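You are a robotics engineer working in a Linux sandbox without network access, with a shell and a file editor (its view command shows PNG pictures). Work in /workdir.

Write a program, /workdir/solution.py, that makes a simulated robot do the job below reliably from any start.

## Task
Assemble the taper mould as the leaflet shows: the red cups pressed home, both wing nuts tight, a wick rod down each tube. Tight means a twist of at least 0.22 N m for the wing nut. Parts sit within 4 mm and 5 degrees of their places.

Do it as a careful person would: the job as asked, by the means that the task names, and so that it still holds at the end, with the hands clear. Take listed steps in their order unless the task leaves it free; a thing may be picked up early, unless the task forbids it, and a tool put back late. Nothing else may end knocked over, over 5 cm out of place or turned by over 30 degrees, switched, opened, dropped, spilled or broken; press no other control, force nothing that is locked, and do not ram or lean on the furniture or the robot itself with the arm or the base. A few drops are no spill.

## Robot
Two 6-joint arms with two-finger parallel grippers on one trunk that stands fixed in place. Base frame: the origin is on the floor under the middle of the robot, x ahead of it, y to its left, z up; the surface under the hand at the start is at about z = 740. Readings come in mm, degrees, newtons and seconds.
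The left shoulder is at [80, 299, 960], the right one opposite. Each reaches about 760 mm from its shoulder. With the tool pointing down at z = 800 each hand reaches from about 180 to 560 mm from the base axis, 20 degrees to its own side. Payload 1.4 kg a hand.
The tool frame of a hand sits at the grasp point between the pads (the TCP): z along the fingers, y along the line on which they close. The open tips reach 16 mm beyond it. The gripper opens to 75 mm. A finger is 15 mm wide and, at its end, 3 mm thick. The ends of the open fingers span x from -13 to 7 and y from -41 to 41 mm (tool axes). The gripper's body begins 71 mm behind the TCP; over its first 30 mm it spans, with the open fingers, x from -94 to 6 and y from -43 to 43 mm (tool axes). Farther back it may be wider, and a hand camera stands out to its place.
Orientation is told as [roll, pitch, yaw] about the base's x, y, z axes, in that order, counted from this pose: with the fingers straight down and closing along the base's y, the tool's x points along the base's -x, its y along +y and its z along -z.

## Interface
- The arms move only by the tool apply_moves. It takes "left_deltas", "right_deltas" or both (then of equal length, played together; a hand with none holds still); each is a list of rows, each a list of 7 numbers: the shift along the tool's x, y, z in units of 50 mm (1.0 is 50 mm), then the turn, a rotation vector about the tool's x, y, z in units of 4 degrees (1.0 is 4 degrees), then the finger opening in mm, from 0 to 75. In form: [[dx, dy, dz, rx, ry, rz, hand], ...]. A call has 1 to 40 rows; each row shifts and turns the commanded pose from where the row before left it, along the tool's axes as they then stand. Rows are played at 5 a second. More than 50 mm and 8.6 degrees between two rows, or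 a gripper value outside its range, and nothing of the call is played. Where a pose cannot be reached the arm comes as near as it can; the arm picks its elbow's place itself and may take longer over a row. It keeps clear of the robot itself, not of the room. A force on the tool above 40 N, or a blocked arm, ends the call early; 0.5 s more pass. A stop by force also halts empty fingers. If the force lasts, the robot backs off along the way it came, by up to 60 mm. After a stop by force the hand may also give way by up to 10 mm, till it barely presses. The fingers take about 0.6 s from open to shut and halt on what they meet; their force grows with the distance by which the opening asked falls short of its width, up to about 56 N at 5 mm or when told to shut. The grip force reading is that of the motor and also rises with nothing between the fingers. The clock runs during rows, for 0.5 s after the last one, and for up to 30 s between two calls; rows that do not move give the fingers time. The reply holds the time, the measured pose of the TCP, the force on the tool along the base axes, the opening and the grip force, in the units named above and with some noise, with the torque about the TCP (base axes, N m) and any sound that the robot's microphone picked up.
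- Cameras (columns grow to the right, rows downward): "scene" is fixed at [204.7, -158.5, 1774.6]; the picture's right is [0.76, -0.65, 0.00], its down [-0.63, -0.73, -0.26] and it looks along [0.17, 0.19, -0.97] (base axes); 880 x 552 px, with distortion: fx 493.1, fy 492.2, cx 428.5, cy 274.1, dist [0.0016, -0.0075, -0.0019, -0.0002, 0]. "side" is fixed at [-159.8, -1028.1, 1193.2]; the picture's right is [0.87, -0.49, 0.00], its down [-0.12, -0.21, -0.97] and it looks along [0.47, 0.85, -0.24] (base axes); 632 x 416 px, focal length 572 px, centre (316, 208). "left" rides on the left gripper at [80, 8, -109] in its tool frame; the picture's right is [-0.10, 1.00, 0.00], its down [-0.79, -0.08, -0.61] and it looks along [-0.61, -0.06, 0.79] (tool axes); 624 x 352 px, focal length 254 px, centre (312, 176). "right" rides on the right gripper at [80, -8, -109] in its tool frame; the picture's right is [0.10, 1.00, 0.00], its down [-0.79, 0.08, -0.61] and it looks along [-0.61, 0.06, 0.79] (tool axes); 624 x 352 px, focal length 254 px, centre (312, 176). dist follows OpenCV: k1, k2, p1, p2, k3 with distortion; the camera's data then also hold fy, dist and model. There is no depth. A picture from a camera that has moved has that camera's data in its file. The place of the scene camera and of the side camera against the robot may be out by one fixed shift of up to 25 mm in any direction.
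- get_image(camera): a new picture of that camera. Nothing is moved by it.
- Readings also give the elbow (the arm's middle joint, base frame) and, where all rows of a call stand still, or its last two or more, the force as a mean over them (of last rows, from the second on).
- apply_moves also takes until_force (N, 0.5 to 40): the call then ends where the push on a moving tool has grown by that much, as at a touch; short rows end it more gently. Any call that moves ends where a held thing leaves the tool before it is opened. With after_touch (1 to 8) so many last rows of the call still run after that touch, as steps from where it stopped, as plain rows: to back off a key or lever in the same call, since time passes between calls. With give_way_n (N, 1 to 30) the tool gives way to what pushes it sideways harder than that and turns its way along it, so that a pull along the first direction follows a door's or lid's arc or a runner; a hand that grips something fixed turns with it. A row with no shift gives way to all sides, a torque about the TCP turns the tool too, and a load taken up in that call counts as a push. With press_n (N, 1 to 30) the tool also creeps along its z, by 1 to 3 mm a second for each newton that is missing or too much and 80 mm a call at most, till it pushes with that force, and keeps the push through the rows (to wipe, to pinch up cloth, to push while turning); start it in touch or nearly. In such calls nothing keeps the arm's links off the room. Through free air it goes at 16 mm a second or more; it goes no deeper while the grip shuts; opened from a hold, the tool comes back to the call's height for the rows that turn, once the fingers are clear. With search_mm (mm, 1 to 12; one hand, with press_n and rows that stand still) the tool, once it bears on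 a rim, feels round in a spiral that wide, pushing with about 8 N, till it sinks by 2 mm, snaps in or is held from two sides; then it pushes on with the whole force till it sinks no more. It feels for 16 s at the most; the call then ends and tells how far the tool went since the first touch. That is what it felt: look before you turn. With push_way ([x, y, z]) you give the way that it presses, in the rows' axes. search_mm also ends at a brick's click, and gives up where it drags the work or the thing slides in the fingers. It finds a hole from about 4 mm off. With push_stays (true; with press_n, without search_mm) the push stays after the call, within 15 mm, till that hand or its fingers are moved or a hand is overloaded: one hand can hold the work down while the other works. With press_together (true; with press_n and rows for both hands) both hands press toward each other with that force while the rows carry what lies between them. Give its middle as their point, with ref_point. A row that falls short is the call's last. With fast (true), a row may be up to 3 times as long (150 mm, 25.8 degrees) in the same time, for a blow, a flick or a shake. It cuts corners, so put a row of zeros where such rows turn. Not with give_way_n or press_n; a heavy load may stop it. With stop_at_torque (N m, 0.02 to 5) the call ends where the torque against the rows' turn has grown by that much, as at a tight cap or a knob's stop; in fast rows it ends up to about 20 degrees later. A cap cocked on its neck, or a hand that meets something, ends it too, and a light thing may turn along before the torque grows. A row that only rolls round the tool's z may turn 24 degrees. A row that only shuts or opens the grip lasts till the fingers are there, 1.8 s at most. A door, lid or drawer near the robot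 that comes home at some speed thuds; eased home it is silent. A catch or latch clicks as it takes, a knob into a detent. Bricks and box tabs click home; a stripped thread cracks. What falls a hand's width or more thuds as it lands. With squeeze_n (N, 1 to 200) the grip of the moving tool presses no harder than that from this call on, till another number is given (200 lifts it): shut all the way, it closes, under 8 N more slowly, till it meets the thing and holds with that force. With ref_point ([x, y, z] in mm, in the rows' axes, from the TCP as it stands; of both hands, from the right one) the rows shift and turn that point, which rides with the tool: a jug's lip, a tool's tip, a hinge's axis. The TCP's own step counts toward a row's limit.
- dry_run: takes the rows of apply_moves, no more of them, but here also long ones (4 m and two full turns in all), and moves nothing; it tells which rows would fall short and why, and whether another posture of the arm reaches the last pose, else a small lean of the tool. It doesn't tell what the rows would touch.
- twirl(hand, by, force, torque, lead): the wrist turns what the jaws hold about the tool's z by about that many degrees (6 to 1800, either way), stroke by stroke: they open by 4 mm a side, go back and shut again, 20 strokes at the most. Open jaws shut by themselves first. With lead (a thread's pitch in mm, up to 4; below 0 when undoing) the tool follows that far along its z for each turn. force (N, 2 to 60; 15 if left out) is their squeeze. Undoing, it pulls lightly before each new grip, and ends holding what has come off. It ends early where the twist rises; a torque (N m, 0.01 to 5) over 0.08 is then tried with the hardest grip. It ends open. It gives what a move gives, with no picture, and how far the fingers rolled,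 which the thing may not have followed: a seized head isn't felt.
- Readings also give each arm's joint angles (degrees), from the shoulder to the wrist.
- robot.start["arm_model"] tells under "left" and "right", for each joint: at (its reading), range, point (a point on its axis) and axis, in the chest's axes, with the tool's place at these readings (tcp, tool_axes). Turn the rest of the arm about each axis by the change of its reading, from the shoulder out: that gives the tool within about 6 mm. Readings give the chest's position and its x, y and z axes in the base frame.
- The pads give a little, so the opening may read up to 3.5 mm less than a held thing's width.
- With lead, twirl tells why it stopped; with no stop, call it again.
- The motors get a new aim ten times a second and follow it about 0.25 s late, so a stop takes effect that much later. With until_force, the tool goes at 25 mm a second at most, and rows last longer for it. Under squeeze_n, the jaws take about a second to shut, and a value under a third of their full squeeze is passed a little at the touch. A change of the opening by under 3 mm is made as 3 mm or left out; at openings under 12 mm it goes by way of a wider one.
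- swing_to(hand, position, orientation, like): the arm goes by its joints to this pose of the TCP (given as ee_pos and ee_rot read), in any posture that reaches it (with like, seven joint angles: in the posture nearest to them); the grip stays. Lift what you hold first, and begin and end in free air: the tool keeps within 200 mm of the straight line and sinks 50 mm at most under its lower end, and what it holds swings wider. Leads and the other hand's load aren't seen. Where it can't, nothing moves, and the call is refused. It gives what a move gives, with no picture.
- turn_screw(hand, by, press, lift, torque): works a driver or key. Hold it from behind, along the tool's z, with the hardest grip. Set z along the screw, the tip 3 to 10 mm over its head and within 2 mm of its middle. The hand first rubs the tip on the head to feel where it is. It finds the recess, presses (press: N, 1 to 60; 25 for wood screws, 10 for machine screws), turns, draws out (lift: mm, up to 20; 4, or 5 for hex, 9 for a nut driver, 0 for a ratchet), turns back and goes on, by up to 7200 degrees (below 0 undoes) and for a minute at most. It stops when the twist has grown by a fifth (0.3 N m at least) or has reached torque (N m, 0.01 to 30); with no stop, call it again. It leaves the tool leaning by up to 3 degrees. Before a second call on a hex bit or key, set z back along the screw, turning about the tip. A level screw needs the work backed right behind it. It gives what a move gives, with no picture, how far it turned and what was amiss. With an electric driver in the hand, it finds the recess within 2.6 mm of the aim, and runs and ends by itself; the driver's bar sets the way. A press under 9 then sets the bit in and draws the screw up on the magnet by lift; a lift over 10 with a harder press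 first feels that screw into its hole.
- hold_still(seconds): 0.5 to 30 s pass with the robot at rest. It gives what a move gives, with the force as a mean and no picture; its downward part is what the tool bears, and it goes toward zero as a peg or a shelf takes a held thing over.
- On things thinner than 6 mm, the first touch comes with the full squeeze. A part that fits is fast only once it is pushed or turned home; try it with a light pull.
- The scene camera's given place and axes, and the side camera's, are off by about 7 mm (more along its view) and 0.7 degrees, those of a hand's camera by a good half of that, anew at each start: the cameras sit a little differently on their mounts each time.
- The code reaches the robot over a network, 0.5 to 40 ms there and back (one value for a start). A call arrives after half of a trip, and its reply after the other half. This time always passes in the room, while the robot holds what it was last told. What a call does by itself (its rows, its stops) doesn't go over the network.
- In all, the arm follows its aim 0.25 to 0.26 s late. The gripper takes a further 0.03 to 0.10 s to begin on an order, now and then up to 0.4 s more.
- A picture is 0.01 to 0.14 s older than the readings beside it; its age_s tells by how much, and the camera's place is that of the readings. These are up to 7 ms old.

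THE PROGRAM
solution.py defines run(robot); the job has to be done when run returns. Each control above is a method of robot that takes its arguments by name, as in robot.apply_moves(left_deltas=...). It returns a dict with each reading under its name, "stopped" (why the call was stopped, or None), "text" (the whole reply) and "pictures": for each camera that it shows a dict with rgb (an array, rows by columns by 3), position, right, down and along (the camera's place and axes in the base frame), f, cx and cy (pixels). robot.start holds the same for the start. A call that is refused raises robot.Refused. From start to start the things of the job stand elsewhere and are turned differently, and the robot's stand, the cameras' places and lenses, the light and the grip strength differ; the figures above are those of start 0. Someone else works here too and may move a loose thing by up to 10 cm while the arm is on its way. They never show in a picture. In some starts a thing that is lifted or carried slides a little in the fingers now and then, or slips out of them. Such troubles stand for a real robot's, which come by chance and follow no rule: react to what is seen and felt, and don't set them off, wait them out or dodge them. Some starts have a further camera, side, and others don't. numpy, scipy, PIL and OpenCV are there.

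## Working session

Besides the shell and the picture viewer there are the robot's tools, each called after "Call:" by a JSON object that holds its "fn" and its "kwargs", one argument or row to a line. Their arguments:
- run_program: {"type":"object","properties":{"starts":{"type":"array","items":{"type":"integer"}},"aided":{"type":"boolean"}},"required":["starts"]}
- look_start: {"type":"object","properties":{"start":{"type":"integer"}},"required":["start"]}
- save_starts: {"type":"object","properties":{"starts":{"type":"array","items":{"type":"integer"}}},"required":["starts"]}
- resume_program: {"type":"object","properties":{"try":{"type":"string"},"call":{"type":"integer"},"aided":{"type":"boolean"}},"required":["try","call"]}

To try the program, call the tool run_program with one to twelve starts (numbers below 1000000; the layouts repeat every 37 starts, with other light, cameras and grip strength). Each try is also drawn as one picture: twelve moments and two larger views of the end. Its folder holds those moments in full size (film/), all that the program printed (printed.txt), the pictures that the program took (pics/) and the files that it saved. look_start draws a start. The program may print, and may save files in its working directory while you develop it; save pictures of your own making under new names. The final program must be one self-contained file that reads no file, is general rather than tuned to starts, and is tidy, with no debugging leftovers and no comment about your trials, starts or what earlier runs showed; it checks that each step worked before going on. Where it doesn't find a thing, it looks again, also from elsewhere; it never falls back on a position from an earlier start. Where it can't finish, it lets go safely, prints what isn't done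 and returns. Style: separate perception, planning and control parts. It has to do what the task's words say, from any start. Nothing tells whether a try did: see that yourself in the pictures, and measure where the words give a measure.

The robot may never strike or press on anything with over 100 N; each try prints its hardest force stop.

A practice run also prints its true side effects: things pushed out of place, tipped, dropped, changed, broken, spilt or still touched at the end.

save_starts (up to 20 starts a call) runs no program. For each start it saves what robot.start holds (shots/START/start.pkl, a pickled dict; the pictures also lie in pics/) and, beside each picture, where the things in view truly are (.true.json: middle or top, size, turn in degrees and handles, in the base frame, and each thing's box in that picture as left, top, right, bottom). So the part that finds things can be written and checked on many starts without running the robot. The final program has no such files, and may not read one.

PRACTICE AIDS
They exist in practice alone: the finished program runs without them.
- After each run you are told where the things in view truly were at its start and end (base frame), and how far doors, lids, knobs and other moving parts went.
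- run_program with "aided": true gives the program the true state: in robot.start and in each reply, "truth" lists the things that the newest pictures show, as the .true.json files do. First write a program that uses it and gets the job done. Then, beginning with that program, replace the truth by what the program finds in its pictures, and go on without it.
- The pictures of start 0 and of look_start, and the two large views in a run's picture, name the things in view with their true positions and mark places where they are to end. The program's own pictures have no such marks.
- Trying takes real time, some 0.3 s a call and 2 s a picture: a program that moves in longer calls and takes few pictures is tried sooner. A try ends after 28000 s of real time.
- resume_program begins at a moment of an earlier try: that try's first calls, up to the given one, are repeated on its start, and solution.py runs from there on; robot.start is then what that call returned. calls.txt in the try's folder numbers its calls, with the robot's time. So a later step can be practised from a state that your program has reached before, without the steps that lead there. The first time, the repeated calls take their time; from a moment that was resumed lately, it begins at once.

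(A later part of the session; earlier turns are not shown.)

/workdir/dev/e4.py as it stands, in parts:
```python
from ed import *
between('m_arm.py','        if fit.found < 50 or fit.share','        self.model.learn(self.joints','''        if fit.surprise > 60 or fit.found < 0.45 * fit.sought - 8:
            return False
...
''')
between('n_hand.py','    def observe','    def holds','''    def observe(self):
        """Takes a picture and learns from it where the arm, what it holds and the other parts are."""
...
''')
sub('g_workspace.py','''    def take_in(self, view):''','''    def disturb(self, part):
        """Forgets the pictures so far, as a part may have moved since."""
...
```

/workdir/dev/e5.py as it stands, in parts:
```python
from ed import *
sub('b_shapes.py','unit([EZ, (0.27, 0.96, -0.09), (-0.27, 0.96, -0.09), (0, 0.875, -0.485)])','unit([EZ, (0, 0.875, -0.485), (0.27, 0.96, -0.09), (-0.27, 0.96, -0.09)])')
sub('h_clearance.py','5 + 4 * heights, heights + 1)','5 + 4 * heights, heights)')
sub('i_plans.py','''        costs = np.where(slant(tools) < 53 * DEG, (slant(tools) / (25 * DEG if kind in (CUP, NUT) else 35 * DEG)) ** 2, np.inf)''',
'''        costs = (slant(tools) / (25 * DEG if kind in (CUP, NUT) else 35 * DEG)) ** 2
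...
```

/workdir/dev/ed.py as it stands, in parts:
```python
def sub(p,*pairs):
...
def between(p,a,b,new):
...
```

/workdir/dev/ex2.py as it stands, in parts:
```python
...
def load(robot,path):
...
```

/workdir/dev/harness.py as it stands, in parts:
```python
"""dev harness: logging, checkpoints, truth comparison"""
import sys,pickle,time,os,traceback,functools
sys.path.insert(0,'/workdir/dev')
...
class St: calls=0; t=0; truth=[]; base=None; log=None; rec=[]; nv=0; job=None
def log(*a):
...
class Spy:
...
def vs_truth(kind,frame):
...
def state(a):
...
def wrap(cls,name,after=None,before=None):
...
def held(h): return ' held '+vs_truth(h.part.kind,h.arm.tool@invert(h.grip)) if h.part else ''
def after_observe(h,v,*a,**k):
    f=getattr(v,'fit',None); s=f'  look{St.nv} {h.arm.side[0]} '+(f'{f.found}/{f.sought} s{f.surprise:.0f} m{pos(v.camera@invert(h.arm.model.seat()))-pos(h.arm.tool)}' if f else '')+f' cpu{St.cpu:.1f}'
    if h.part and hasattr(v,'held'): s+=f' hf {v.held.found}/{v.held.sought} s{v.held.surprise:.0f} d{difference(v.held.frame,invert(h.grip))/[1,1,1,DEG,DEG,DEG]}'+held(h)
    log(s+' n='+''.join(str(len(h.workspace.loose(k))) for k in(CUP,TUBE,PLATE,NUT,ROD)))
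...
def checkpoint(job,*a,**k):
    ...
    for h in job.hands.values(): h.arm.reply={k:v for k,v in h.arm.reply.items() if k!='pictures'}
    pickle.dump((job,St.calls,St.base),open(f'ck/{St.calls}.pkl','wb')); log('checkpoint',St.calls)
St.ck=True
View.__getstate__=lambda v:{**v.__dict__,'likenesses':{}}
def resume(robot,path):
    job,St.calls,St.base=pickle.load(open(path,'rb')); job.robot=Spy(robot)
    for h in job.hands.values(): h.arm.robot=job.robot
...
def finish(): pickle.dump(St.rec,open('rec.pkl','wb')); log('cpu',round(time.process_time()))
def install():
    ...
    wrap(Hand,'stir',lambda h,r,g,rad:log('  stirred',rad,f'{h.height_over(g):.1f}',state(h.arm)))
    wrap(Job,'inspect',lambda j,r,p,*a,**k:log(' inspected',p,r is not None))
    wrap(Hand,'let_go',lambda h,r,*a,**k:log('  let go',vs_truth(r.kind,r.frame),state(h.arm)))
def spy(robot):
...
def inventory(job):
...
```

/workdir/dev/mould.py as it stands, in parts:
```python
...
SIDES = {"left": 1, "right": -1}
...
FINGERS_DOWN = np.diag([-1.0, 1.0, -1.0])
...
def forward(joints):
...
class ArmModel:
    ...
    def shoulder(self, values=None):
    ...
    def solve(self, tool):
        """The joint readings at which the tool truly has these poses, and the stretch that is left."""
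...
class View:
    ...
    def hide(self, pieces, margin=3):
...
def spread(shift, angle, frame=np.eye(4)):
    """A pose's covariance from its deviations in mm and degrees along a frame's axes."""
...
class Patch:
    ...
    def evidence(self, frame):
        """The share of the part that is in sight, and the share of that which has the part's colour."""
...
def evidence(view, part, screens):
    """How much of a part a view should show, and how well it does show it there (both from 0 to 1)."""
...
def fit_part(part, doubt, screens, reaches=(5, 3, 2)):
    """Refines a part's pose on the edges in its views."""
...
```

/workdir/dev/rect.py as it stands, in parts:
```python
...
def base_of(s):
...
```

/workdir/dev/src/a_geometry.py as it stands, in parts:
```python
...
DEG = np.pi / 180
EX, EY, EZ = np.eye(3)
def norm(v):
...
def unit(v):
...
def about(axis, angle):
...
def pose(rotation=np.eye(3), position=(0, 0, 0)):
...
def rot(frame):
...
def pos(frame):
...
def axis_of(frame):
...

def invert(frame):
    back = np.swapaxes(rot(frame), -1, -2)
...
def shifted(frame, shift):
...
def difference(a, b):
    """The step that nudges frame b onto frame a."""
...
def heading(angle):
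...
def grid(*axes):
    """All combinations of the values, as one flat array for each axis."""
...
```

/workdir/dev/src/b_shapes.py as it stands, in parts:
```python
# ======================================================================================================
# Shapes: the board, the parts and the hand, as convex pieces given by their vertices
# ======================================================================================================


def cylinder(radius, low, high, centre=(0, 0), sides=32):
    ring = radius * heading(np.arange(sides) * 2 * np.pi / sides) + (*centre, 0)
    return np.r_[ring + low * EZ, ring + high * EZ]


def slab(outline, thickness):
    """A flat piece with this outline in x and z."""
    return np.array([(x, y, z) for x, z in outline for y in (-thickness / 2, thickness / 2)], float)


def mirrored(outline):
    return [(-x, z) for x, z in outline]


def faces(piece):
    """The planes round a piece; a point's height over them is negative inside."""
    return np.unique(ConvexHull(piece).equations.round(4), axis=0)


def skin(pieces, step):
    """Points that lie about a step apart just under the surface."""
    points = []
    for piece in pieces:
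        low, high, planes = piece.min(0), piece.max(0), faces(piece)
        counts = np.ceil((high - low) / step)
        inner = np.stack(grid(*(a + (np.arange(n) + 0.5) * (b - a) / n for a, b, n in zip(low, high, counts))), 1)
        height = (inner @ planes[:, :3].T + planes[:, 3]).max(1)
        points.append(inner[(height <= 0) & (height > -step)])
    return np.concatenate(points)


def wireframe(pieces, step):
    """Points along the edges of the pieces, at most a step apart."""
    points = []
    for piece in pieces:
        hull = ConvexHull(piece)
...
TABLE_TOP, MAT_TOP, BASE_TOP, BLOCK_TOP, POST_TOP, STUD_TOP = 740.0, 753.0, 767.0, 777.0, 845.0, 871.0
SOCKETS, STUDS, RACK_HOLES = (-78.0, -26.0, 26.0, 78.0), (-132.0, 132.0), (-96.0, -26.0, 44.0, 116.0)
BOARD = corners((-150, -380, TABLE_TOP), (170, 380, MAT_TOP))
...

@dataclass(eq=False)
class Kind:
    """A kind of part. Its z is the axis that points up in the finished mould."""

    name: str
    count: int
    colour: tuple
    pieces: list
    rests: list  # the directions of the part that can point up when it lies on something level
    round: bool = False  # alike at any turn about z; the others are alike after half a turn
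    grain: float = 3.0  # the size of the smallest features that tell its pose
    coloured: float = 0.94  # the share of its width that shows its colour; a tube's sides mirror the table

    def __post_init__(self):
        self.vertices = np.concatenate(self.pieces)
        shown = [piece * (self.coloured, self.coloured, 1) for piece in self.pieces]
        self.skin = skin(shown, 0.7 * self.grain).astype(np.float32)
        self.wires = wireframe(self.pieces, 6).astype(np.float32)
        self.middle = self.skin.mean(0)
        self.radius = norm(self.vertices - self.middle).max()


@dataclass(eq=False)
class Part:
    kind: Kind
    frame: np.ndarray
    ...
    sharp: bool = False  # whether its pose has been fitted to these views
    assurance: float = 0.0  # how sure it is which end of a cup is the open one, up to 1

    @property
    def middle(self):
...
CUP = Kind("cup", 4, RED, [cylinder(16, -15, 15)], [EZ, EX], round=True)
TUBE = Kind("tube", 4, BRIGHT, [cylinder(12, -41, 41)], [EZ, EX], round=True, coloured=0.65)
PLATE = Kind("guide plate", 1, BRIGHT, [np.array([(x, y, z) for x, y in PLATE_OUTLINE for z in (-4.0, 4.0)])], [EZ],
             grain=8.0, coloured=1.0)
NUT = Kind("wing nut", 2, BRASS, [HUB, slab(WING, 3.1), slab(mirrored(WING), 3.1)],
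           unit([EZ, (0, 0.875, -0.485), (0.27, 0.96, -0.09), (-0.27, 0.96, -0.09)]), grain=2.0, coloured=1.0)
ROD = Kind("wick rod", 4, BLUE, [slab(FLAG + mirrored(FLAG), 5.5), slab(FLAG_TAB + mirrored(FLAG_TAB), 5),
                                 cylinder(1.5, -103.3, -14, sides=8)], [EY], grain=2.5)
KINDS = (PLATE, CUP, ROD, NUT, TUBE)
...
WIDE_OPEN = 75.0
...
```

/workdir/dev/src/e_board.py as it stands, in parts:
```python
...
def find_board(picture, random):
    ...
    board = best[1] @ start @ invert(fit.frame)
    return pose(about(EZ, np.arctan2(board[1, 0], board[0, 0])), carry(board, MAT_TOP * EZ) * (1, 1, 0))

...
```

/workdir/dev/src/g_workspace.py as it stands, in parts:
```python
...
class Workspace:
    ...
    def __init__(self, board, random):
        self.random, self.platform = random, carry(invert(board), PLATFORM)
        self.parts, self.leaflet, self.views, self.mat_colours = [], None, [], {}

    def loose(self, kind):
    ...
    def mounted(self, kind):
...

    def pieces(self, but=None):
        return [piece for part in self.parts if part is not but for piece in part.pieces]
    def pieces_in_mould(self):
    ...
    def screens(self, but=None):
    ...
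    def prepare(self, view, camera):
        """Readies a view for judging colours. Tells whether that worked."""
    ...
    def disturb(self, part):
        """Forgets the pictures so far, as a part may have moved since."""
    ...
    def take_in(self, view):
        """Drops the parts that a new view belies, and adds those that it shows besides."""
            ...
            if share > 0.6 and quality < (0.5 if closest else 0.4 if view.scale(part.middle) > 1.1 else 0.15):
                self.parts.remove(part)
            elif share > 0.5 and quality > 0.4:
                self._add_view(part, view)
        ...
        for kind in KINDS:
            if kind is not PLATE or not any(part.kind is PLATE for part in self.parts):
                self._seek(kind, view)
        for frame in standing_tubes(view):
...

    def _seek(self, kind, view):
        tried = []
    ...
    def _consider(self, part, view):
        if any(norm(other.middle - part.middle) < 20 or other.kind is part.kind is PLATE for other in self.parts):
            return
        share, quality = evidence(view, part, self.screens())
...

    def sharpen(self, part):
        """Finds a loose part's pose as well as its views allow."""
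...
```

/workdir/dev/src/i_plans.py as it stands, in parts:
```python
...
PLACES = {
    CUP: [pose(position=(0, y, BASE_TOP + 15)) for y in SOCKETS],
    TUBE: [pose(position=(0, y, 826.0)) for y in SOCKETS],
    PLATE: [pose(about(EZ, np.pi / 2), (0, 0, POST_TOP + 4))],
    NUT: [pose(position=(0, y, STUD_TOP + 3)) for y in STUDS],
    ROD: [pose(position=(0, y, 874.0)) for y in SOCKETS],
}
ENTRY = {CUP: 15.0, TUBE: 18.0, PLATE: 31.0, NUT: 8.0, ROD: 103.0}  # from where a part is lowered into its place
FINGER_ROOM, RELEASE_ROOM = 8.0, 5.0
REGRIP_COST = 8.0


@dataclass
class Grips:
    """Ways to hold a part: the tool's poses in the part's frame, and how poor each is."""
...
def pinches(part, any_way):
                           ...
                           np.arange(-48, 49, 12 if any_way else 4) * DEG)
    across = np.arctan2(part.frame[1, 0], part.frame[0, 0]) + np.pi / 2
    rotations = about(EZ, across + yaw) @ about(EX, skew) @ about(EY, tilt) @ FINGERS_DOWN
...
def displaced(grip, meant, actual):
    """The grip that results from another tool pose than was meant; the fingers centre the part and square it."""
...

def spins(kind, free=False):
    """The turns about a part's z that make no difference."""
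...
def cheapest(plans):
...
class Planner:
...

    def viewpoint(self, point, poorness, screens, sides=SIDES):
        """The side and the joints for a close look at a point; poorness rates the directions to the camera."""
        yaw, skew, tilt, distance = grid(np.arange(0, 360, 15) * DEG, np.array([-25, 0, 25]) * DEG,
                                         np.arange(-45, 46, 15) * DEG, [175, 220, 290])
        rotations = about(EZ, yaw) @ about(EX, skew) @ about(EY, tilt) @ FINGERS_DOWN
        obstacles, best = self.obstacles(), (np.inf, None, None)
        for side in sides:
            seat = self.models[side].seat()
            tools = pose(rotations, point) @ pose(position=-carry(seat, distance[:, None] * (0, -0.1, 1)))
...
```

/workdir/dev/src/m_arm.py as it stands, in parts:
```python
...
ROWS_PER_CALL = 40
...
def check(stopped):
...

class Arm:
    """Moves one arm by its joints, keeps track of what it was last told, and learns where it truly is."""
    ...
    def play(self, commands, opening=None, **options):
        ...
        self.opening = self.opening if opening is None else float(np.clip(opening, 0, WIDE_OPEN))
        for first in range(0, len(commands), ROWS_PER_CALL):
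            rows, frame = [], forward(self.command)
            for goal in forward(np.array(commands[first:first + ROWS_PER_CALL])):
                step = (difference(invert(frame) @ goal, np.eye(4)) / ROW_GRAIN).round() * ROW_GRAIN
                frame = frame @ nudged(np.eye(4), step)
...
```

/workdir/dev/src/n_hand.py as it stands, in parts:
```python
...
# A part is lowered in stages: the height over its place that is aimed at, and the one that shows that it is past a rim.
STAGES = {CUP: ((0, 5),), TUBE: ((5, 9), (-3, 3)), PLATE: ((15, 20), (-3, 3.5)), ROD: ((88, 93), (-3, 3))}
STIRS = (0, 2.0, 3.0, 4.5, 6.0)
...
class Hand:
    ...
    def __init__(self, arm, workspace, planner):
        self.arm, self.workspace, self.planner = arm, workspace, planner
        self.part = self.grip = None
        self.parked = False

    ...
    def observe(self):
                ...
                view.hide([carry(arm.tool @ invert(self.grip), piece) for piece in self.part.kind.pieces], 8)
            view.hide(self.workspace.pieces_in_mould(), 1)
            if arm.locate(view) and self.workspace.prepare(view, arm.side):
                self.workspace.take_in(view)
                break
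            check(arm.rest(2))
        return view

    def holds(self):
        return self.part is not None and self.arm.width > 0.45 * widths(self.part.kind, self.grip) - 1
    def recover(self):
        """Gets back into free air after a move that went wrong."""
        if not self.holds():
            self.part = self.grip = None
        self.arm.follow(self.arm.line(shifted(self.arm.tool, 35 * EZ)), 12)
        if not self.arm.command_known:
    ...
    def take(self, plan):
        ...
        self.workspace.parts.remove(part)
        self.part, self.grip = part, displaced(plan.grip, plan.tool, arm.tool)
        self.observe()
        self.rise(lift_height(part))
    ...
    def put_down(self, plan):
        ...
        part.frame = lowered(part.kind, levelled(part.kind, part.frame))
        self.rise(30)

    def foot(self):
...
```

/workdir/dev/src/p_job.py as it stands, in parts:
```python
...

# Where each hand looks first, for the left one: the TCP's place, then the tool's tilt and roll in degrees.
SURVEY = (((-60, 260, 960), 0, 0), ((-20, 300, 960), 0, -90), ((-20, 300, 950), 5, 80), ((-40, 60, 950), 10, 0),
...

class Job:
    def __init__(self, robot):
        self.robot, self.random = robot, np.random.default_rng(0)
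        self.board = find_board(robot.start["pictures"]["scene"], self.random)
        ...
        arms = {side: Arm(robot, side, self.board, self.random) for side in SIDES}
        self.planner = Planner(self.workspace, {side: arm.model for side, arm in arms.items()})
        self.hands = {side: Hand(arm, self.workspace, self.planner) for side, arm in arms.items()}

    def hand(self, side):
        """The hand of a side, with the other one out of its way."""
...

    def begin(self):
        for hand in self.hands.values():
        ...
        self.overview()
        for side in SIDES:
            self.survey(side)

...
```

```bash
cd /workdir/dev; cat ed.py; cat t17.py; cat t28.py | head -40; cat build.py
```

```text
def sub(p,*pairs):
    p=p if '/' in p else '/workdir/dev/src/'+p
    s=open(p).read()
    for a,b in zip(pairs[::2],pairs[1::2]):
        assert s.count(a)>=1,(p,a); s=s.replace(a,b,1)
    open(p,'w').write(s)
def between(p,a,b,new):
    p=p if '/' in p else '/workdir/dev/src/'+p
    s=open(p).read(); i=s.index(a); j=len(s) if b is None else s.index(b,i+1); open(p,'w').write(s[:i]+new+s[j:])
"""planner on true layouts"""
from t14 import *
def true_parts(s,rng):
    P=[]
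    for t in truth(s):
        k=kind_of(t); c=t['c']
        if k is None: continue
        if k is ROD: f=racked_rod(c[0])
        elif k is PLATE: f=resting_plate()
        elif k is NUT:
            R=about(EZ,t['yaw']*DEG)@about(EX,t['tilt']*DEG)
            if t['tilt'] in(95,153,154): R=R@about(EZ,22*DEG)
            f=lowered(k,pose(R,c-R@[0,0,5]))
        elif t['tilt']<5: f=pose(position=c)
        else:
            out=np.array([np.sign(c[0]),0,0.]) if abs(c[1])<385 and abs(c[0])>160 else EY
            if k is TUBE: f=pose(swing(EZ,out),c)
            else: f=pose(turn(np.cross(EZ,out)*t['tilt']*DEG),c)
        P.append(Part(k,f))
    return P
def world(s):
    rng=np.random.default_rng(0); v=SV[s][1]; W=Workspace(v.B,rng); W.prepare(prep(v),'scene'); W.parts=true_parts(s,rng)
    M={a:ArmModel(sh,pose(position=(80,0,-109))) for a,sh in zip(SIDES,v.arms)}
    return W,Planner(W,M)
SV=pickle.load(open('/workdir/tmp/sv.pkl','rb'))
if __name__=='__main__':
  kinds=[k for k in(CUP,TUBE,PLATE,NUT,ROD)]
  for s in map(int,sys.argv[1:]):
    W,P=world(s); t0=time.time(); o=f'{s} {base_of(s)[:2].astype(int)}'
    for k in kinds:
        o+=' '+k.name.split()[-1][0].upper()+':'; n=0
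        while W.loose(k) and n<10:
            n+=1; tk=P.plan_taking(W.loose(k))
            if not np.isfinite(tk.cost):
                o+=' FAIL'+str([(p.middle[:2].astype(int).tolist(),round(p.tilt/DEG)) for p in W.loose(k)])
                for p,i in zip(W.loose(k),P.free_places(k)): p.frame=PLACES[k][i]; p.place=i
                break
            pt=P.plan_putting(tk.side,tk.part,tk.grip)
            if not np.isfinite(pt.cost): o+=' NOPUT'; break
            o+=f" {tk.side[0]}{slant(tk.tool)/DEG:.0f}>{slant(pt.goal@tk.grip)/DEG:.0f}"
            if k is PLATE: o+=f' sk{np.arcsin(abs(tk.tool[2,1]))/DEG:.0f} off{abs(pos(tk.tool@pose(position=(-4,0,1)))[1]):.0f}'
            if pt.place is None:
                o+='s' ; tk.part.frame=pt.goal if k is ROD else lowered(k,levelled(k,pt.goal))
                if tk.part.tilt>.1: o+='L'
            else: tk.part.frame,tk.part.place=pt.goal,pt.place
    print(o,f'{time.time()-t0:.0f}s',flush=True)
"""nut plans on perceived poses"""
from t17 import *
def mounted_world(s):
    W,P=world(s); v=SV[s][1]
    W2=Workspace(v.B,np.random.default_rng(0)); W2.prepare(v,'scene'); W2.take_in(v)
    nuts=W2.loose(NUT)
    for p in nuts: W2.sharpen(p)
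    nuts=[p if not [q for q in nuts if norm(q.middle-p.middle)<15] else min(nuts,key=lambda q:norm(q.middle-p.middle)) for p in W.loose(NUT)]
    W.parts=W.loose(ROD)+nuts+[Part(k,f,place=i) for k in(CUP,TUBE,PLATE) for i,f in enumerate(PLACES[k])]
    return W,P
if __name__=='__main__':
  for s in map(int,sys.argv[1:]):
    W,P=mounted_world(s); t0=time.time(); o=f'{s} {base_of(s)[:2].astype(int)}'; n=0; k=NUT
    while W.loose(k) and n<9:
        n+=1; tk=P.plan_taking(W.loose(k))
        if not np.isfinite(tk.cost): o+=' FAIL'+str([(p.middle[:2].astype(int).tolist(),round(p.tilt/DEG)) for p in W.loose(k)]); break
        pt=P.plan_putting(tk.side,tk.part,tk.grip)
        if not np.isfinite(pt.cost): o+=' NOPUT'; break
        o+=f" [{tk.part.tilt/DEG:.0f}]{tk.side[0]}{slant(tk.tool)/DEG:.0f}>{slant(pt.goal@tk.grip)/DEG:.0f}({tk.cost:.0f})"
        if pt.place is None:
            o+=f't{angle_between(axis_of(pt.goal),EZ)/DEG:.0f}'; f=pt.goal
            if axis_of(f)[2]>.7: f=pose(swing(axis_of(f),EZ)@rot(f),pos(f))
            tk.part.frame=lowered(k,levelled(k,f))
        else: tk.part.frame,tk.part.place=pt.goal,pt.place; o+=' |'
    print(o,f'{time.time()-t0:.0f}s',flush=True)
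import glob,sys
def source(upto='z'):
    fs=[f for f in sorted(glob.glob('/workdir/dev/src/*.py')) if f.split('/')[-1][0]<=upto]
    return '\n\n\n'.join(open(f).read().strip('\n') for f in fs)+'\n'
if __name__=='__main__':
    s=source(); open('/workdir/dev/mould.py','w').write(s)
    if 'final' in sys.argv: open('/workdir/solution.py','w').write(s)
    print(s.count('\n'),'lines')
```

```bash
cd /workdir/dev; cat > /tmp/e1.py <<'EOF'
from ed import *
# ---- shapes
sub('b_shapes.py',
"    assurance: float = 0.0  # how sure it is which end of a cup is the open one, up to 1\n",
"    assurance: float = 0.0  # how sure it is which end of a cup is the open one, up to 1\n    tight: bool = False  # whether a nut on its stud has been tightened\n",
"SOCKETS, STUDS,", "THREAD_START, THREAD_END, THREAD_PITCH = 866.0, 858.3, 1.25  # heights of a nut's hub\nSOCKETS, STUDS,")
# ---- workspace
sub('g_workspace.py',
"        self.parts, self.leaflet, self.views, self.mat_colours = [], None, [], {}\n",
"        self.parts, self.held, self.leaflet, self.views, self.mat_colours = [], None, None, [], {}\n"
"        self.lost = {kind: MAT_TOP * EZ for kind in KINDS}  # where to begin a search that is due\n",
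"    def pieces(self, but=None):",
'''    def missing(self, kind):
        return sum(part.kind is kind for part in self.parts + [self.held] if part) < kind.count

    def lose(self, part):
        self.lost[part.kind] = part.middle
        if part in self.parts:
            self.parts.remove(part)

    def pieces(self, but=None):''',
"                self.parts.remove(part)\n            elif","                self.lose(part)\n            elif",
"            if kind is not PLATE or not any(part.kind is PLATE for part in self.parts):\n",
"            if self._expects(kind):\n",
"    def _seek(self, kind, view):",
'''    def _expects(self, kind):
        """Whether a further part of a kind may lie about. One that seems to be known may yet prove a mistake."""
        held = self.held is not None and self.held.kind is kind
        return self.missing(kind) if kind is PLATE else len(self.mounted(kind)) + held < kind.count

    def _seek(self, kind, view):''',
"        if any(norm(other.middle - part.middle) < 20 or other.kind is part.kind is PLATE for other in self.parts):\n",
"        if not self._expects(part.kind) or any(norm(other.middle - part.middle) < 20 for other in self.parts):\n")
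# ---- plans
sub('i_plans.py',
"NUT: [pose(position=(0, y, STUD_TOP + 3)) for y in STUDS]","NUT: [pose(position=(0, y, THREAD_START)) for y in STUDS]",
"NUT: 8.0,","NUT: 16.0,",
"REGRIP_COST = 8.0\n",
"""REGRIP_COST = 8.0
# For turning, a nut is held by its hub, with the tool tipped so that the wrist stays over the stud.
HUB_GRIP = pose(about(EY, -15 * DEG) @ FINGERS_DOWN, 1.5 * EZ) @ pose(position=(-1, 0, -13.5))
SWEEP, WING_ROOM = 95 * DEG, 52.0
""",
"def spins(kind, free=False):",
'''@dataclass
class Turning:
    """A plan to turn a nut. The hand rolls round an axis that leans toward its shoulder as far as it has to."""

    cost: float = np.inf
    side: str = None
    azimuth: float = 0.0
    lean: float = 0.0

    @property
    def attitude(self):
        return about(EZ, self.azimuth) @ about(EY, -self.lean)

    def tools(self, centre, rolls):
        return pose(self.attitude @ about(EZ, rolls), centre) @ HUB_GRIP

    def roll(self, tool):
        return yaw_of(self.attitude.T @ rot(tool @ invert(HUB_GRIP)))

    def first_roll(self, nut):
        """The roll farthest back at which the wings lie between the fingers."""
        return SWEEP - (SWEEP + self.azimuth - yaw_of(nut.frame)) % np.pi


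def spins(kind, free=False):''',
"    def viewpoint(self, point, poorness, screens, sides=SIDES):",
'''    def plan_turning(self, nut):
        obstacles, centre, plans = self.obstacles(but=nut), pos(PLACES[NUT][nut.place]) - 3 * EZ, []
        for side, model in self.models.items():
            x, y, _ = centre - pos(model.shoulder())
            for lean in np.arange(0, 17, 2) * DEG:
                plan = Turning(0.0, side, np.arctan2(y, x), lean)
                tools = plan.tools(centre, np.linspace(-SWEEP, SWEEP, 13))
                plan.cost = self.rate(side, tools[None], WING_ROOM, 15, obstacles, 0.0)[0].max() + (lean / (8 * DEG)) ** 2
                plans.append(plan)
        return cheapest(plans)

    def viewpoint(self, point, poorness, screens, distances):''',
"np.arange(-45, 46, 15) * DEG, [175, 220, 290])","np.arange(-45, 46, 15) * DEG, distances)",
"        for side in sides:\n            seat =","        for side in SIDES:\n            seat =",
"    across = np.arctan2(part.frame[1, 0], part.frame[0, 0]) + np.pi / 2","    across = yaw_of(part.frame) + np.pi / 2")
sub('a_geometry.py',"def invert(frame):","def yaw_of(frame):\n    return np.arctan2(frame[..., 1, 0], frame[..., 0, 0])\n\n\ndef invert(frame):")
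sub('e_board.py',"np.arctan2(board[1, 0], board[0, 0])","yaw_of(board)")
# ---- hand
sub('n_hand.py',
"PLATE: ((15, 20), (-3, 3.5)), ROD: ((88, 93), (-3, 3))}","PLATE: ((15, 20), (-3, 3.5)), NUT: ((-2, 5),),\n          ROD: ((88, 93), (-3, 3))}",
"""            view.hide(self.workspace.pieces_in_mould(), 1)
            if arm.locate(view) and self.workspace.prepare(view, arm.side):
                self.workspace.take_in(view)
                break
            check(arm.rest(2))
        return view
""",
"""            unhidden = view.free.copy()
            view.hide(self.workspace.pieces_in_mould(), 1)
            if arm.locate(view) and self.workspace.prepare(view, arm.side):
                self.workspace.take_in(view)
                view = copy.copy(view)
                view.free = unhidden
                return view
            check(arm.rest(2))
        return None
""",
"""        if not self.holds():
            self.part = self.grip = None
""",
"""        self.arm.rest(2)
        if self.part and not self.holds():
            self.part.frame = self.arm.tool @ invert(self.grip)
            self.workspace.disturb(self.part)
            self.workspace.lose(self.part)
            self.hold(None, None)
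""",
"    def holds(self):",
"""    def hold(self, part, grip):
        self.part = self.workspace.held = part
        self.grip = grip

    def holds(self):""",
"        self.part, self.grip = part, displaced(plan.grip, plan.tool, arm.tool)\n","        self.hold(part, displaced(plan.grip, plan.tool, arm.tool))\n",
"        self.part = self.grip = None\n        return part","        self.hold(None, None)\n        return part",
"        self.rise(30)\n        self.observe()","        self.rise(30)\n        self.workspace.confirm(part, self.observe())")
sub('g_workspace.py',"    def sharpen(self, part):",'''    def confirm(self, part, view):
        """Checks in a view that a part sits in its place."""
        if view is not None:
            part.views = [view]
            part.check = evidence(view, part, self.screens(part)), fit_part(part, spread(2, 3), self.screens(part))
            part.views = []

    def sharpen(self, part):''')
open('/workdir/dev/src/o_nuts.py','w').write('''# ======================================================================================================
# Control: tightening a wing nut
# ======================================================================================================

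SEATING_TORQUE, FINAL_TORQUE = 0.15, 0.48  # N m; the final one is as read, with the wrist's own friction
MOST_STROKES = 22


class NutTurner:
    """Runs a nut down its stud in half turns, and tightens it."""

    def __init__(self, hand, nut, plan):
        self.hand, self.arm, self.nut, self.plan = hand, hand.arm, nut, plan

    @property
    def roll(self):
        return self.plan.roll(self.arm.tool)

    def joints(self, rolls, lift):
        return self.arm.model.solve(self.plan.tools(pos(self.nut.frame) + lift * EZ, rolls))[0]

    def sweep(self, roll, lift, **options):
        rolls = np.linspace(self.roll, roll, int(abs(roll - self.roll) / (5 * DEG)) + 2)[1:]
        return self.arm.follow(self.joints(rolls, np.linspace(0, 1, len(rolls) + 1)[1:, None] * 0 + lift), 34, **options)

    def note_turn(self, angle):
        x, y, height = pos(self.nut.frame)
        height = max(height + THREAD_PITCH * angle / (2 * np.pi), THREAD_END)
        self.nut.frame = pose(about(EZ, angle) @ rot(self.nut.frame), (x, y, height))

    def wrench(self):
        """Turns on in small steps with the hardest grip. Tells whether the nut became tight."""
        check(self.arm.rest(opening=0, squeeze_n=200))
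        for roll in np.arange(self.roll, -SWEEP - 12 * DEG, -4 * DEG)[1:]:
            check(self.arm.play([self.joints(roll, -1.0) + self.arm.bias] * 3))
            if self.arm.moment[2] > FINAL_TORQUE:
                return True
        return False

    def stroke(self, squeeze):
        """Grips the nut, turns it as far as the wrist goes and lets go. Tells whether it is tight."""
        arm = self.arm
        check(arm.rest(opening=0, squeeze_n=squeeze))
        if arm.width < 10:
            arm.rest(opening=WING_ROOM)
            raise Interrupted("the fingers missed the nut on its stud")
        start, by_wings = self.roll, arm.width > 30
        tight = bool(self.sweep(-SWEEP + 5 * DEG, -1.5, stop_at_torque=SEATING_TORQUE)) and not by_wings and self.wrench()
        self.note_turn(self.roll - start + (arm.width > 30) * np.pi / 2)
        check(arm.rest(opening=WING_ROOM))
        return tight

    def run(self):
        arm, nut, plan = self.arm, self.nut, self.plan
        tool = plan.tools(pos(nut.frame), plan.first_roll(nut))
        self.hand.hover(tool, 25.0, WING_ROOM)
        self.hand.observe()
        arm.settle(shifted(tool, 16 * EZ), FINGERTIPS, tolerance=1.0, tries=2)
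        arm.sink(shifted(tool, -1 * EZ), FINGERTIPS, step=3.0)
        for count in range(MOST_STROKES):
            if self.stroke(12 if count < 2 else 25):
                break
            check(self.sweep(plan.first_roll(nut), 0.5))
        else:
            raise Interrupted("the nut doesn't get tight")
        self.hand.rise(30)
        nut.tight, nut.frame[2, 3] = True, THREAD_END
        self.hand.workspace.confirm(nut, self.hand.observe())
'''.replace("np.linspace(0, 1, len(rolls) + 1)[1:, None] * 0 + lift","lift"))
# ---- arm: rows never too long
sub('m_arm.py',
"""        for first in range(0, len(commands), ROWS_PER_CALL):
            rows, frame = [], forward(self.command)
            for goal in forward(np.array(commands[first:first + ROWS_PER_CALL])):
""",
"""        commands = within_row_limits(self.command, np.array(commands))
        for first in range(0, len(commands), ROWS_PER_CALL):
            rows, frame = [], forward(self.command)
            for goal in forward(commands[first:first + ROWS_PER_CALL]):
""",
"class Arm:",
'''def within_row_limits(start, commands):
    """The joint vectors, with further ones between those that lie too far apart for one row."""
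    starts = np.r_[start[None], commands[:-1]]
    steps = difference(forward(commands), forward(starts))
    counts = np.maximum(norm(steps[:, :3]) / 47, norm(steps[:, 3:]) / (8.3 * DEG)).astype(int) + 1
    return np.concatenate([np.linspace(a, b, count + 1)[1:] for a, b, count in zip(starts, commands, counts)])


class Arm:''')
# ---- job
between('p_job.py',"    def begin(self):",None,'''    def inspect(self, point, poorness, distances, but=None):
        side, joints = self.planner.viewpoint(point, poorness, self.workspace.screens(but), distances)
        if side is not None:
            hand = self.hand(side)
            hand.travel(joints, WIDE_OPEN)
            hand.observe()

    def search(self, kind):
        """Looks for the missing parts of a kind: from high above, where one was last, then all over the table."""
        last = self.workspace.lost.pop(kind, MAT_TOP * EZ) * (1, 1, 0) + MAT_TOP * EZ
        self.overview()
        for point in [last, *SEARCH_POINTS[np.argsort(norm(SEARCH_POINTS - last))]]:
            if not self.workspace.missing(kind):
                return
            way = unit(EZ + 0.3 * heading(self.random.uniform(0, 2 * np.pi)))
            self.inspect(point, lambda ways: 12 * (1 - ways @ way), [270, 330])
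        self.workspace.lost.pop(kind, None)

    def fetch(self, kind):
        """Takes the part of a kind that is easiest to go on with."""
        for other in KINDS:
            due = other in self.workspace.lost or (other is kind and not self.workspace.loose(kind))
            if due and self.workspace.missing(other):
                self.search(other)
        parts = self.workspace.loose(kind)
        if not parts:
            raise Interrupted(f"a {kind.name} is nowhere to be seen")
        for part in parts:
            self.workspace.sharpen(part)
        taking = self.planner.plan_taking(parts)
        if not np.isfinite(taking.cost):
            part = parts[self.random.integers(len(parts))]
            way = unit(EZ + 0.7 * heading(self.random.uniform(0, 2 * np.pi)))
            self.inspect(part.middle, lambda ways: 6 * (1 - ways @ way), CLOSE_LOOKS, part)
            raise Interrupted(f"no way to take a {kind.name}")
        part = taking.part
        if kind is CUP and part.assurance < 0.5 and part.tilt > 20 * DEG:
            self.inspect(part.middle, lambda ways: 12 * (1 - abs(ways @ axis_of(part.frame))), CLOSE_LOOKS, part)
        else:
            self.hand(taking.side).take(taking)

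    def put(self, hand):
        putting = self.planner.plan_putting(hand.arm.side, hand.part, hand.grip)
        if not np.isfinite(putting.cost):
            raise Interrupted(f"no way to put the {hand.part.kind.name} down")
        if putting.place is None:
            hand.put_down(putting)
        else:
            hand.insert(putting)

    def tighten(self, nut):
        turning = self.planner.plan_turning(nut)
        if not np.isfinite(turning.cost):
            raise Interrupted("no way to turn the nut")
        NutTurner(self.hand(turning.side), nut, turning).run()

    def step(self, kind):
        """Does the next thing for a kind of part."""
        holders = [hand for hand in self.hands.values() if hand.part]
        slack = [nut for nut in self.workspace.mounted(NUT).values() if not nut.tight]
        if self.unsurveyed:
            self.survey(self.unsurveyed[0])
            del self.unsurveyed[0]
        elif holders:
            self.put(holders[0])
        elif slack:
            self.tighten(slack[0])
        else:
            self.fetch(kind)

    def left(self, kind):
        """How many parts of a kind are still to do."""
        return kind.count - sum(part.tight or kind is not NUT for part in self.workspace.mounted(kind).values())

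    def recover(self):
        for hand in self.hands.values():
            if not hand.parked:
                hand.recover()

    def mount(self, kind):
        """Mounts all parts of a kind, and gets clear after each mishap. Tells whether that was done."""
        for _ in range(20 + 10 * kind.count):
            if self.left(kind):
                try:
                    self.step(kind)
                except (Interrupted, self.robot.Refused) as mishap:
                    print(f"Trying again: {mishap}.")
                    self.recover()
        return not self.left(kind)

    def begin(self):
        for hand in self.hands.values():
            hand.arm.anchor()
        self.overview()

    def end(self):
        for hand in self.hands.values():
            hand.park()


def run(robot):
    job = Job(robot)
    job.begin()
    done = all(job.mount(kind) for kind in ORDER)
    job.end()
    print("The mould is assembled." if done else
          "Not done: " + ", ".join(f"{job.left(kind)} x {kind.name}" for kind in ORDER if job.left(kind)))
''')
sub('p_job.py',"# Where each hand looks first","ORDER = (CUP, TUBE, PLATE, NUT, ROD)\n# Where each hand looks first",
"\n\nclass Job:","SEARCH_POINTS = np.stack(grid([-160, 0, 170], [-370, -185, 0, 185, 370], [MAT_TOP]), 1)\nCLOSE_LOOKS = [175, 220, 290]\n\n\nclass Job:",
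"for side, arm in arms.items()}\n\n    def hand","for side, arm in arms.items()}\n        self.unsurveyed = list(SIDES)\n\n    def hand")
EOF
python3 /tmp/e1.py && python3 build.py && cat > /tmp/e2.py <<'EOF'
from ed import *
H='/workdir/dev/harness.py'
sub(H,"def after_observe(h,v,*a,**k):\n","def after_observe(h,v,*a,**k):\n    if v is None: log('  LOOK FAILED'); return\n",
"    wrap(Hand,'let_go'","""    def conf(W,r,p,v):
        if hasattr(p,'check'):
            (sh,q),f=p.check; log(f'  confirm {p.kind.name} ev {sh:.2f} {q:.2f} fit {f.found}/{f.sought} d{difference(f.frame,p.frame)/[1,1,1,DEG,DEG,DEG]}',vs_truth(p.kind,p.frame))
    wrap(Workspace,'confirm',conf)
    wrap(Workspace,'lose',None,lambda W,p:log('  LOSE',vs_truth(p.kind,p.frame)))
    wrap(Job,'search',lambda j,r,k:log(' searched',k.name,'missing',j.workspace.missing(k)),lambda j,k:log('SEARCH',k.name))
    wrap(Planner,'plan_turning',lambda P,r,n:log(f'TURN {r.side} lean {r.lean/DEG:.0f} cost {r.cost:.1f}'))
    wrap(NutTurner,'stroke',lambda t,r,s:log('  stroke',r,f'roll {t.roll/DEG:.0f} yaw {yaw_of(t.nut.frame)/DEG:.0f}',vs_truth(NUT,t.nut.frame),f'tcpz {pos(t.arm.tool)[2]:.1f}'))
    wrap(NutTurner,'wrench',lambda t,r:log('  wrenched',r,state(t.arm)),lambda t:log('  wrench',state(t.arm)))
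    wrap(Job,'step',lambda j,r,k:checkpoint(j)); wrap(Job,'recover',lambda j,r:checkpoint(j))
    mould.print=lambda *a:(log('INTERR' if 'again' in str(a[0]) else 'SAYS',*a),print(*a))
    wrap(Hand,'let_go'""",
"log(' inspected',p,r is not None)","log(' inspected',p)",
"    pickle.dump((job,St.calls,St.base),open(f'ck/{St.calls}.pkl','wb')); log('checkpoint',St.calls)",
"    gzip.open(f'ck/{St.calls}.pkl','wb',compresslevel=1).write(pickle.dumps((job,St.calls,St.base))); log('checkpoint',St.calls)",
"pickle.load(open(path,'rb')); job.robot=Spy(robot)","load_ck(path); job.robot=Spy(robot)",
"def resume(robot,path):","""def load_ck(path):
    b=open(path,'rb').read(); job,c,base=pickle.loads(gzip.decompress(b) if b[:2]==b'\\x1f\\x8b' else b); W=job.workspace
    if not hasattr(W,'lost'): W.lost={}; W.held=next((h.part for h in job.hands.values() if h.part),None); job.unsurveyed=[]
    return job,c,base
def go(job,begin=False,kinds=ORDER):
    try:
        if begin: job.begin()
        done=all(job.mount(k) for k in kinds); job.end(); log('DONE' if done else 'NOT DONE'); print('done',done)
    except Exception as e:
        log(traceback.format_exc()); print(repr(e))
    inventory(job); finish()
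def resume(robot,path):""",
"import sys,pickle,","import gzip,sys,pickle,")
EOF
python3 /tmp/e2.py; cd ..; df -h /workdir | tail -1; du -sh runs; ls -la runs/015_start10/ck | tail -3; cat > solution.py <<'EOF'
import sys
sys.path.insert(0,'/workdir/dev')
from harness import *
install()
def run(robot):
    go(resume(robot,'/workdir/runs/017_start10/ck/331.pkl'))
EOF
cd dev; cat > t29.py <<'EOF'
"""turning plans"""
from t28 import *
for s in range(37):
    W,P=world(s); W.parts=W.loose(ROD)+[Part(k,f,place=i) for k in(CUP,TUBE,PLATE,NUT) for i,f in enumerate(PLACES[k])]
    print(s,base_of(s)[:2].astype(int),*[f'{p.side[0]} lean {p.lean/DEG:.0f} c{p.cost:.1f}' for p in map(P.plan_turning,W.mounted(NUT).values())],end=' | ')
EOF
python3 t29.py
```

```text
/dev/vda        252G  7.6G   74G  10% /
2.3G	runs
-rw-r--r-- 1 agent agent 14298721 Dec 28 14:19 34.pkl
-rw-r--r-- 1 agent agent 19581222 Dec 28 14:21 67.pkl
-rw-r--r-- 1 agent agent 24863524 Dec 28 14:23 94.pklTraceback (most recent call last):
  File "/tmp/e1.py", line 1, in <module>
    from ed import *
ModuleNotFoundError: No module named 'ed'
python3.13: can't open file '/tmp/e2.py': [Errno 2] No such file or directory
Traceback (most recent call last):
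  File "/workdir/dev/t29.py", line 5, in <module>
    print(s,base_of(s)[:2].astype(int),*[f'{p.side[0]} lean {p.lean/DEG:.0f} c{p.cost:.1f}' for p in map(P.plan_turning,W.mounted(NUT).values())],end=' | ')
                                                                                                         ^^^^^^^^^^^^^^
AttributeError: 'Planner' object has no attribute 'plan_turning'. Did you mean: 'plan_putting'?
```

```bash
cd /workdir/dev; python3 - < /tmp/e1.py && python3 build.py && python3 - <<'EOF'
from ed import *
H='/workdir/dev/harness.py'
sub(H,"def after_observe(h,v,*a,**k):\n","def after_observe(h,v,*a,**k):\n    if v is None: log('  LOOK FAILED'); return\n",
"    wrap(Hand,'let_go'","""    def conf(W,r,p,v):
        if hasattr(p,'check'):
            (sh,q),f=p.check; log(f'  confirm {p.kind.name} ev {sh:.2f} {q:.2f} fit {f.found}/{f.sought} d{difference(f.frame,p.frame)/[1,1,1,DEG,DEG,DEG]}',vs_truth(p.kind,p.frame))
    wrap(Workspace,'confirm',conf)
    wrap(Workspace,'lose',None,lambda W,p:log('  LOSE',vs_truth(p.kind,p.frame)))
    wrap(Job,'search',lambda j,r,k:log(' searched',k.name,'missing',j.workspace.missing(k)),lambda j,k:log('SEARCH',k.name))
    wrap(Planner,'plan_turning',lambda P,r,n:log(f'TURN {r.side} lean {r.lean/DEG:.0f} cost {r.cost:.1f}'))
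    wrap(NutTurner,'stroke',lambda t,r,s:log('  stroke',r,f'roll {t.roll/DEG:.0f} yaw {yaw_of(t.nut.frame)/DEG:.0f}',vs_truth(NUT,t.nut.frame),f'tcpz {pos(t.arm.tool)[2]:.1f}'))
    wrap(NutTurner,'wrench',lambda t,r:log('  wrenched',r,state(t.arm)),lambda t:log('  wrench',state(t.arm)))
    wrap(Job,'step',lambda j,r,k:checkpoint(j)); wrap(Job,'recover',lambda j,r:checkpoint(j))
    mould.print=lambda *a:(log('INTERR' if 'again' in str(a[0]) else 'SAYS',*a),print(*a))
    wrap(Hand,'let_go'""",
"log(' inspected',p,r is not None)","log(' inspected',p)",
"    pickle.dump((job,St.calls,St.base),open(f'ck/{St.calls}.pkl','wb')); log('checkpoint',St.calls)",
"    with gzip.open(f'ck/{St.calls}.pkl','wb',compresslevel=1) as f: f.write(pickle.dumps((job,St.calls,St.base)))\n    log('checkpoint',St.calls)",
"pickle.load(open(path,'rb')); job.robot=Spy(robot)","load_ck(path); job.robot=Spy(robot)",
"def resume(robot,path):","""def load_ck(path):
    b=open(path,'rb').read(); job,c,base=pickle.loads(gzip.decompress(b) if b[:2]==b'\\x1f\\x8b' else b); W=job.workspace
    if not hasattr(W,'lost'): W.lost={}; W.held=next((h.part for h in job.hands.values() if h.part),None); job.unsurveyed=[]
    return job,c,base
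def go(job,begin=False,kinds=ORDER):
    try:
        if begin: job.begin()
        done=all(job.mount(k) for k in kinds); job.end(); log('DONE' if done else 'NOT DONE'); print('done',done)
    except Exception as e:
        log(traceback.format_exc()); print(repr(e))
    inventory(job); finish()
def resume(robot,path):""",
"import sys,pickle,","import gzip,sys,pickle,")
EOF
python3 t29.py
```

```text
2380 lines
0 [460  30] r lean 0 c0.6 l lean 0 c0.6 | 1 [510  30] r lean 4 c1.0 l lean 2 c0.6 | 2 [460 -20] r lean 0 c0.6 l lean 0 c0.6 | 3 [510 -20] r lean 2 c0.6 l lean 2 c0.6 | 4 [510 -20] r lean 2 c0.6 l lean 4 c0.8 | 5 [ 460 -120] r lean 0 c0.6 r lean 4 c0.9 | 6 [ 510 -120] r lean 0 c0.6 l lean 8 c1.7 | 7 [510  80] r lean 4 c0.9 l lean 0 c0.6 | 8 [460 -20] r lean 0 c0.6 l lean 0 c0.6 | 9 [510 -70] r lean 0 c0.6 l lean 6 c1.6 | 10 [460  30] r lean 0 c0.6 l lean 0 c0.6 | 11 [410 -20] r lean 0 c0.6 l lean 0 c0.6 | 12 [ 510 -120] r lean 0 c0.6 r lean 12 c3.4 | 13 [510 -20] r lean 4 c0.8 l lean 4 c0.9 | 14 [510  30] r lean 2 c0.6 l lean 0 c0.6 | 15 [460 -20] r lean 0 c0.6 l lean 0 c0.6 | 16 [460  30] r lean 2 c0.6 l lean 0 c0.6 | 17 [510 -70] r lean 0 c0.6 l lean 6 c1.4 | 18 [510  30] r lean 4 c0.9 l lean 2 c0.6 | 19 [ 460 -120] r lean 0 c0.6 l lean 4 c0.8 | 20 [510 -70] r lean 0 c0.6 l lean 4 c0.9 | 21 [410  30] r lean 0 c0.6 l lean 0 c0.6 | 22 [460  30] r lean 0 c0.6 l lean 0 c0.6 | 23 [510 -70] r lean 0 c0.6 l lean 4 c0.9 | 24 [510  80] r lean 10 c2.3 l lean 2 c0.6 | 25 [410 -70] r lean 0 c0.6 l lean 0 c0.6 | 26 [510  30] r lean 2 c0.7 l lean 2 c0.6 | 27 [ 460 -120] r lean 0 c0.6 l lean 2 c0.7 | 28 [510 -70] r lean 0 c0.6 l lean 6 c1.2 | 29 [510 -20] r lean 0 c0.6 l lean 2 c0.6 | 30 [ 460 -120] r lean 0 c0.6 l lean 4 c0.8 | 31 [410 -70] r lean 0 c0.6 l lean 0 c0.6 | 32 [510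 -70] r lean 2 c0.6 l lean 8 c2.0 | 33 [510  30] r lean 4 c0.8 l lean 2 c0.7 | 34 [510  80] r lean 10 c2.2 l lean 2 c0.7 | 35 [460 -20] r lean 0 c0.6 l lean 0 c0.6 | 36 [460  30] r lean 2 c0.6 l lean 0 c0.6 | 
```

Call:
{"fn": "resume_program", "kwargs": {
  "try": "017_start10",
  "call": 331,
  "aided": true
}}

```text
start 10: the program ran to its end; ended at 1703 s after 440 calls; force stops 0; side effects: none; picture: runs/021_start10/film.png
truly, at the start (base frame, mm): mould tube middle [316.0, 139.0, 794.0], turned -107.0 degrees; wick rod middle [364.0, -289.0, 810.0], turned -90.0 degrees; mould tube middle [420.0, 390.0, 794.0], turned 165.0 degrees; wick rod middle [434.0, -290.0, 810.0], turned -90.0 degrees; mould tube middle [327.0, 198.0, 794.0], turned -40.0 degrees; wick rod middle [504.0, -290.0, 810.0], turned -90.0 degrees; mould tube middle [467.0, 391.0, 794.0], turned -138.0 degrees; wick rod middle [576.0, -290.0, 810.0], turned -90.0 degrees; guide plate middle [587.0, 30.0, 771.0], turned -90.0 degrees; tip cup middle [326.0, 260.0, 768.0], turned -70.0 degrees; tip cup middle [371.0, -63.0, 768.0], turned -24.0 degrees; tip cup middle [616.0, 292.0, 768.0], turned -66.0 degrees; tip cup middle [363.0, 81.0, 768.0], turned -9.0 degrees; wing nut middle [435.0, -241.0, 760.0], turned 135.0 degrees; wing nut middle [504.0, -230.0, 760.0], turned 17.0 degrees; mould base middle [460.0, 30.0, 812.0], turned -90.0 degrees
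truly, at the end (base frame, mm): mould tube middle [460.0, 4.0, 826.0], turned -109.0 degrees; wick rod middle [365.0, -289.0, 810.0], turned -90.0 degrees; mould tube middle [460.0, -48.0, 826.0], turned 105.0 degrees; wick rod middle [435.0, -291.0, 810.0], turned -90.0 degrees; mould tube middle [460.0, 56.0, 826.0], turned -55.0 degrees; wick rod middle [506.0, -290.0, 810.0], turned -90.0 degrees; mould tube middle [460.0, 108.0, 826.0], turned -168.0 degrees; wick rod middle [574.0, -290.0, 810.0], turned -90.0 degrees; guide plate middle [460.0, 29.0, 849.0], turned -90.0 degrees; tip cup middle [460.0, 108.0, 782.0], turned -153.0 degrees; tip cup middle [460.0, -48.0, 782.0], turned 19.0 degrees; tip cup middle [460.0, 4.0, 782.0], turned -109.0 degrees; tip cup middle [460.0, 56.0, 782.0], turned 1.0 degrees; wing nut middle [460.0, -102.0, 863.0], turned 98.0 degrees; wing nut middle [460.0, 162.0, 863.0], turned 54.0 degrees
Trying again: no way to take a wick rod.
Trying again: no way to take a wick rod.
Trying again: no way to take a wick rod.
Trying again: no way to take a wick rod.
Trying again: no way to take a wick rod.
Trying again: no way to take a wick rod.
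Trying again: no way to take a wick rod.
Trying again: no way to take a wick rod.
Trying again: no way to take a wick rod.
Trying again: no way to take a wick rod.
Trying again: no way to take a wick rod.
Trying again: no way to take a wick rod.
Trying again: no way to take a wick rod.
Trying again: no way to take a wick rod.
Trying again: no way to take a wick rod.
Trying again: no way to take a wick rod.
Trying again: no way to take a wick rod.
Trying again: no way to take a wick rod.
Trying again: no way to take a wick rod.
Trying again: no way to take a wick rod.
Trying again: no way to take a wick rod.
Trying again: no way to take a wick rod.
Trying again: no way to take a wick rod.
Trying again: no way to take a wick rod.
Trying again: no way to take a wick rod.
Trying again: no way to take a wick rod.
Trying again: no way to take a wick rod.
Trying again: no way to take a wick rod.
Trying again: no way to take a wick rod.
Trying again: no way to take a wick rod.
Trying again: no way to take a wick rod.
Trying again: no way to take a wick rod.
Trying again: no way to take a wick rod.
Trying again: no way to take a wick rod.
Trying again: no way to take a wick rod.
Trying again: no way to take a wick rod.
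Trying again: no way to take a wick rod.
Trying again: no way to take a wick rod.
Trying again: no way to take a wick rod.
Trying again: no way to take a wick rod.
Trying again: no way to take a wick rod.
Trying again: no way to take a wick rod.
Trying again: no way to take a wick rod.
Trying again: no way to take a wick rod.
Trying again: no way to take a wick rod.
Trying again: no way to take a wick rod.
Trying again: no way to take a wick rod.
Trying again: no way to take a wick rod.
Trying again: no way to take a wick rod.
Trying again: no way to take a wick rod.
Trying again: no way to take a wick rod.
Trying again: no way to take a wick rod.
Trying again: no way to take a wick rod.
Trying again: no way to take a wick rod.
Trying again: no way to take a wick rod.
Trying again: no way to take a wick rod.
Trying again: no way to take a wick rod.
Trying again: no way to take a wick rod.
Trying again: no way to take a wick rod.
Trying again: no way to take a wick rod.
done False
```

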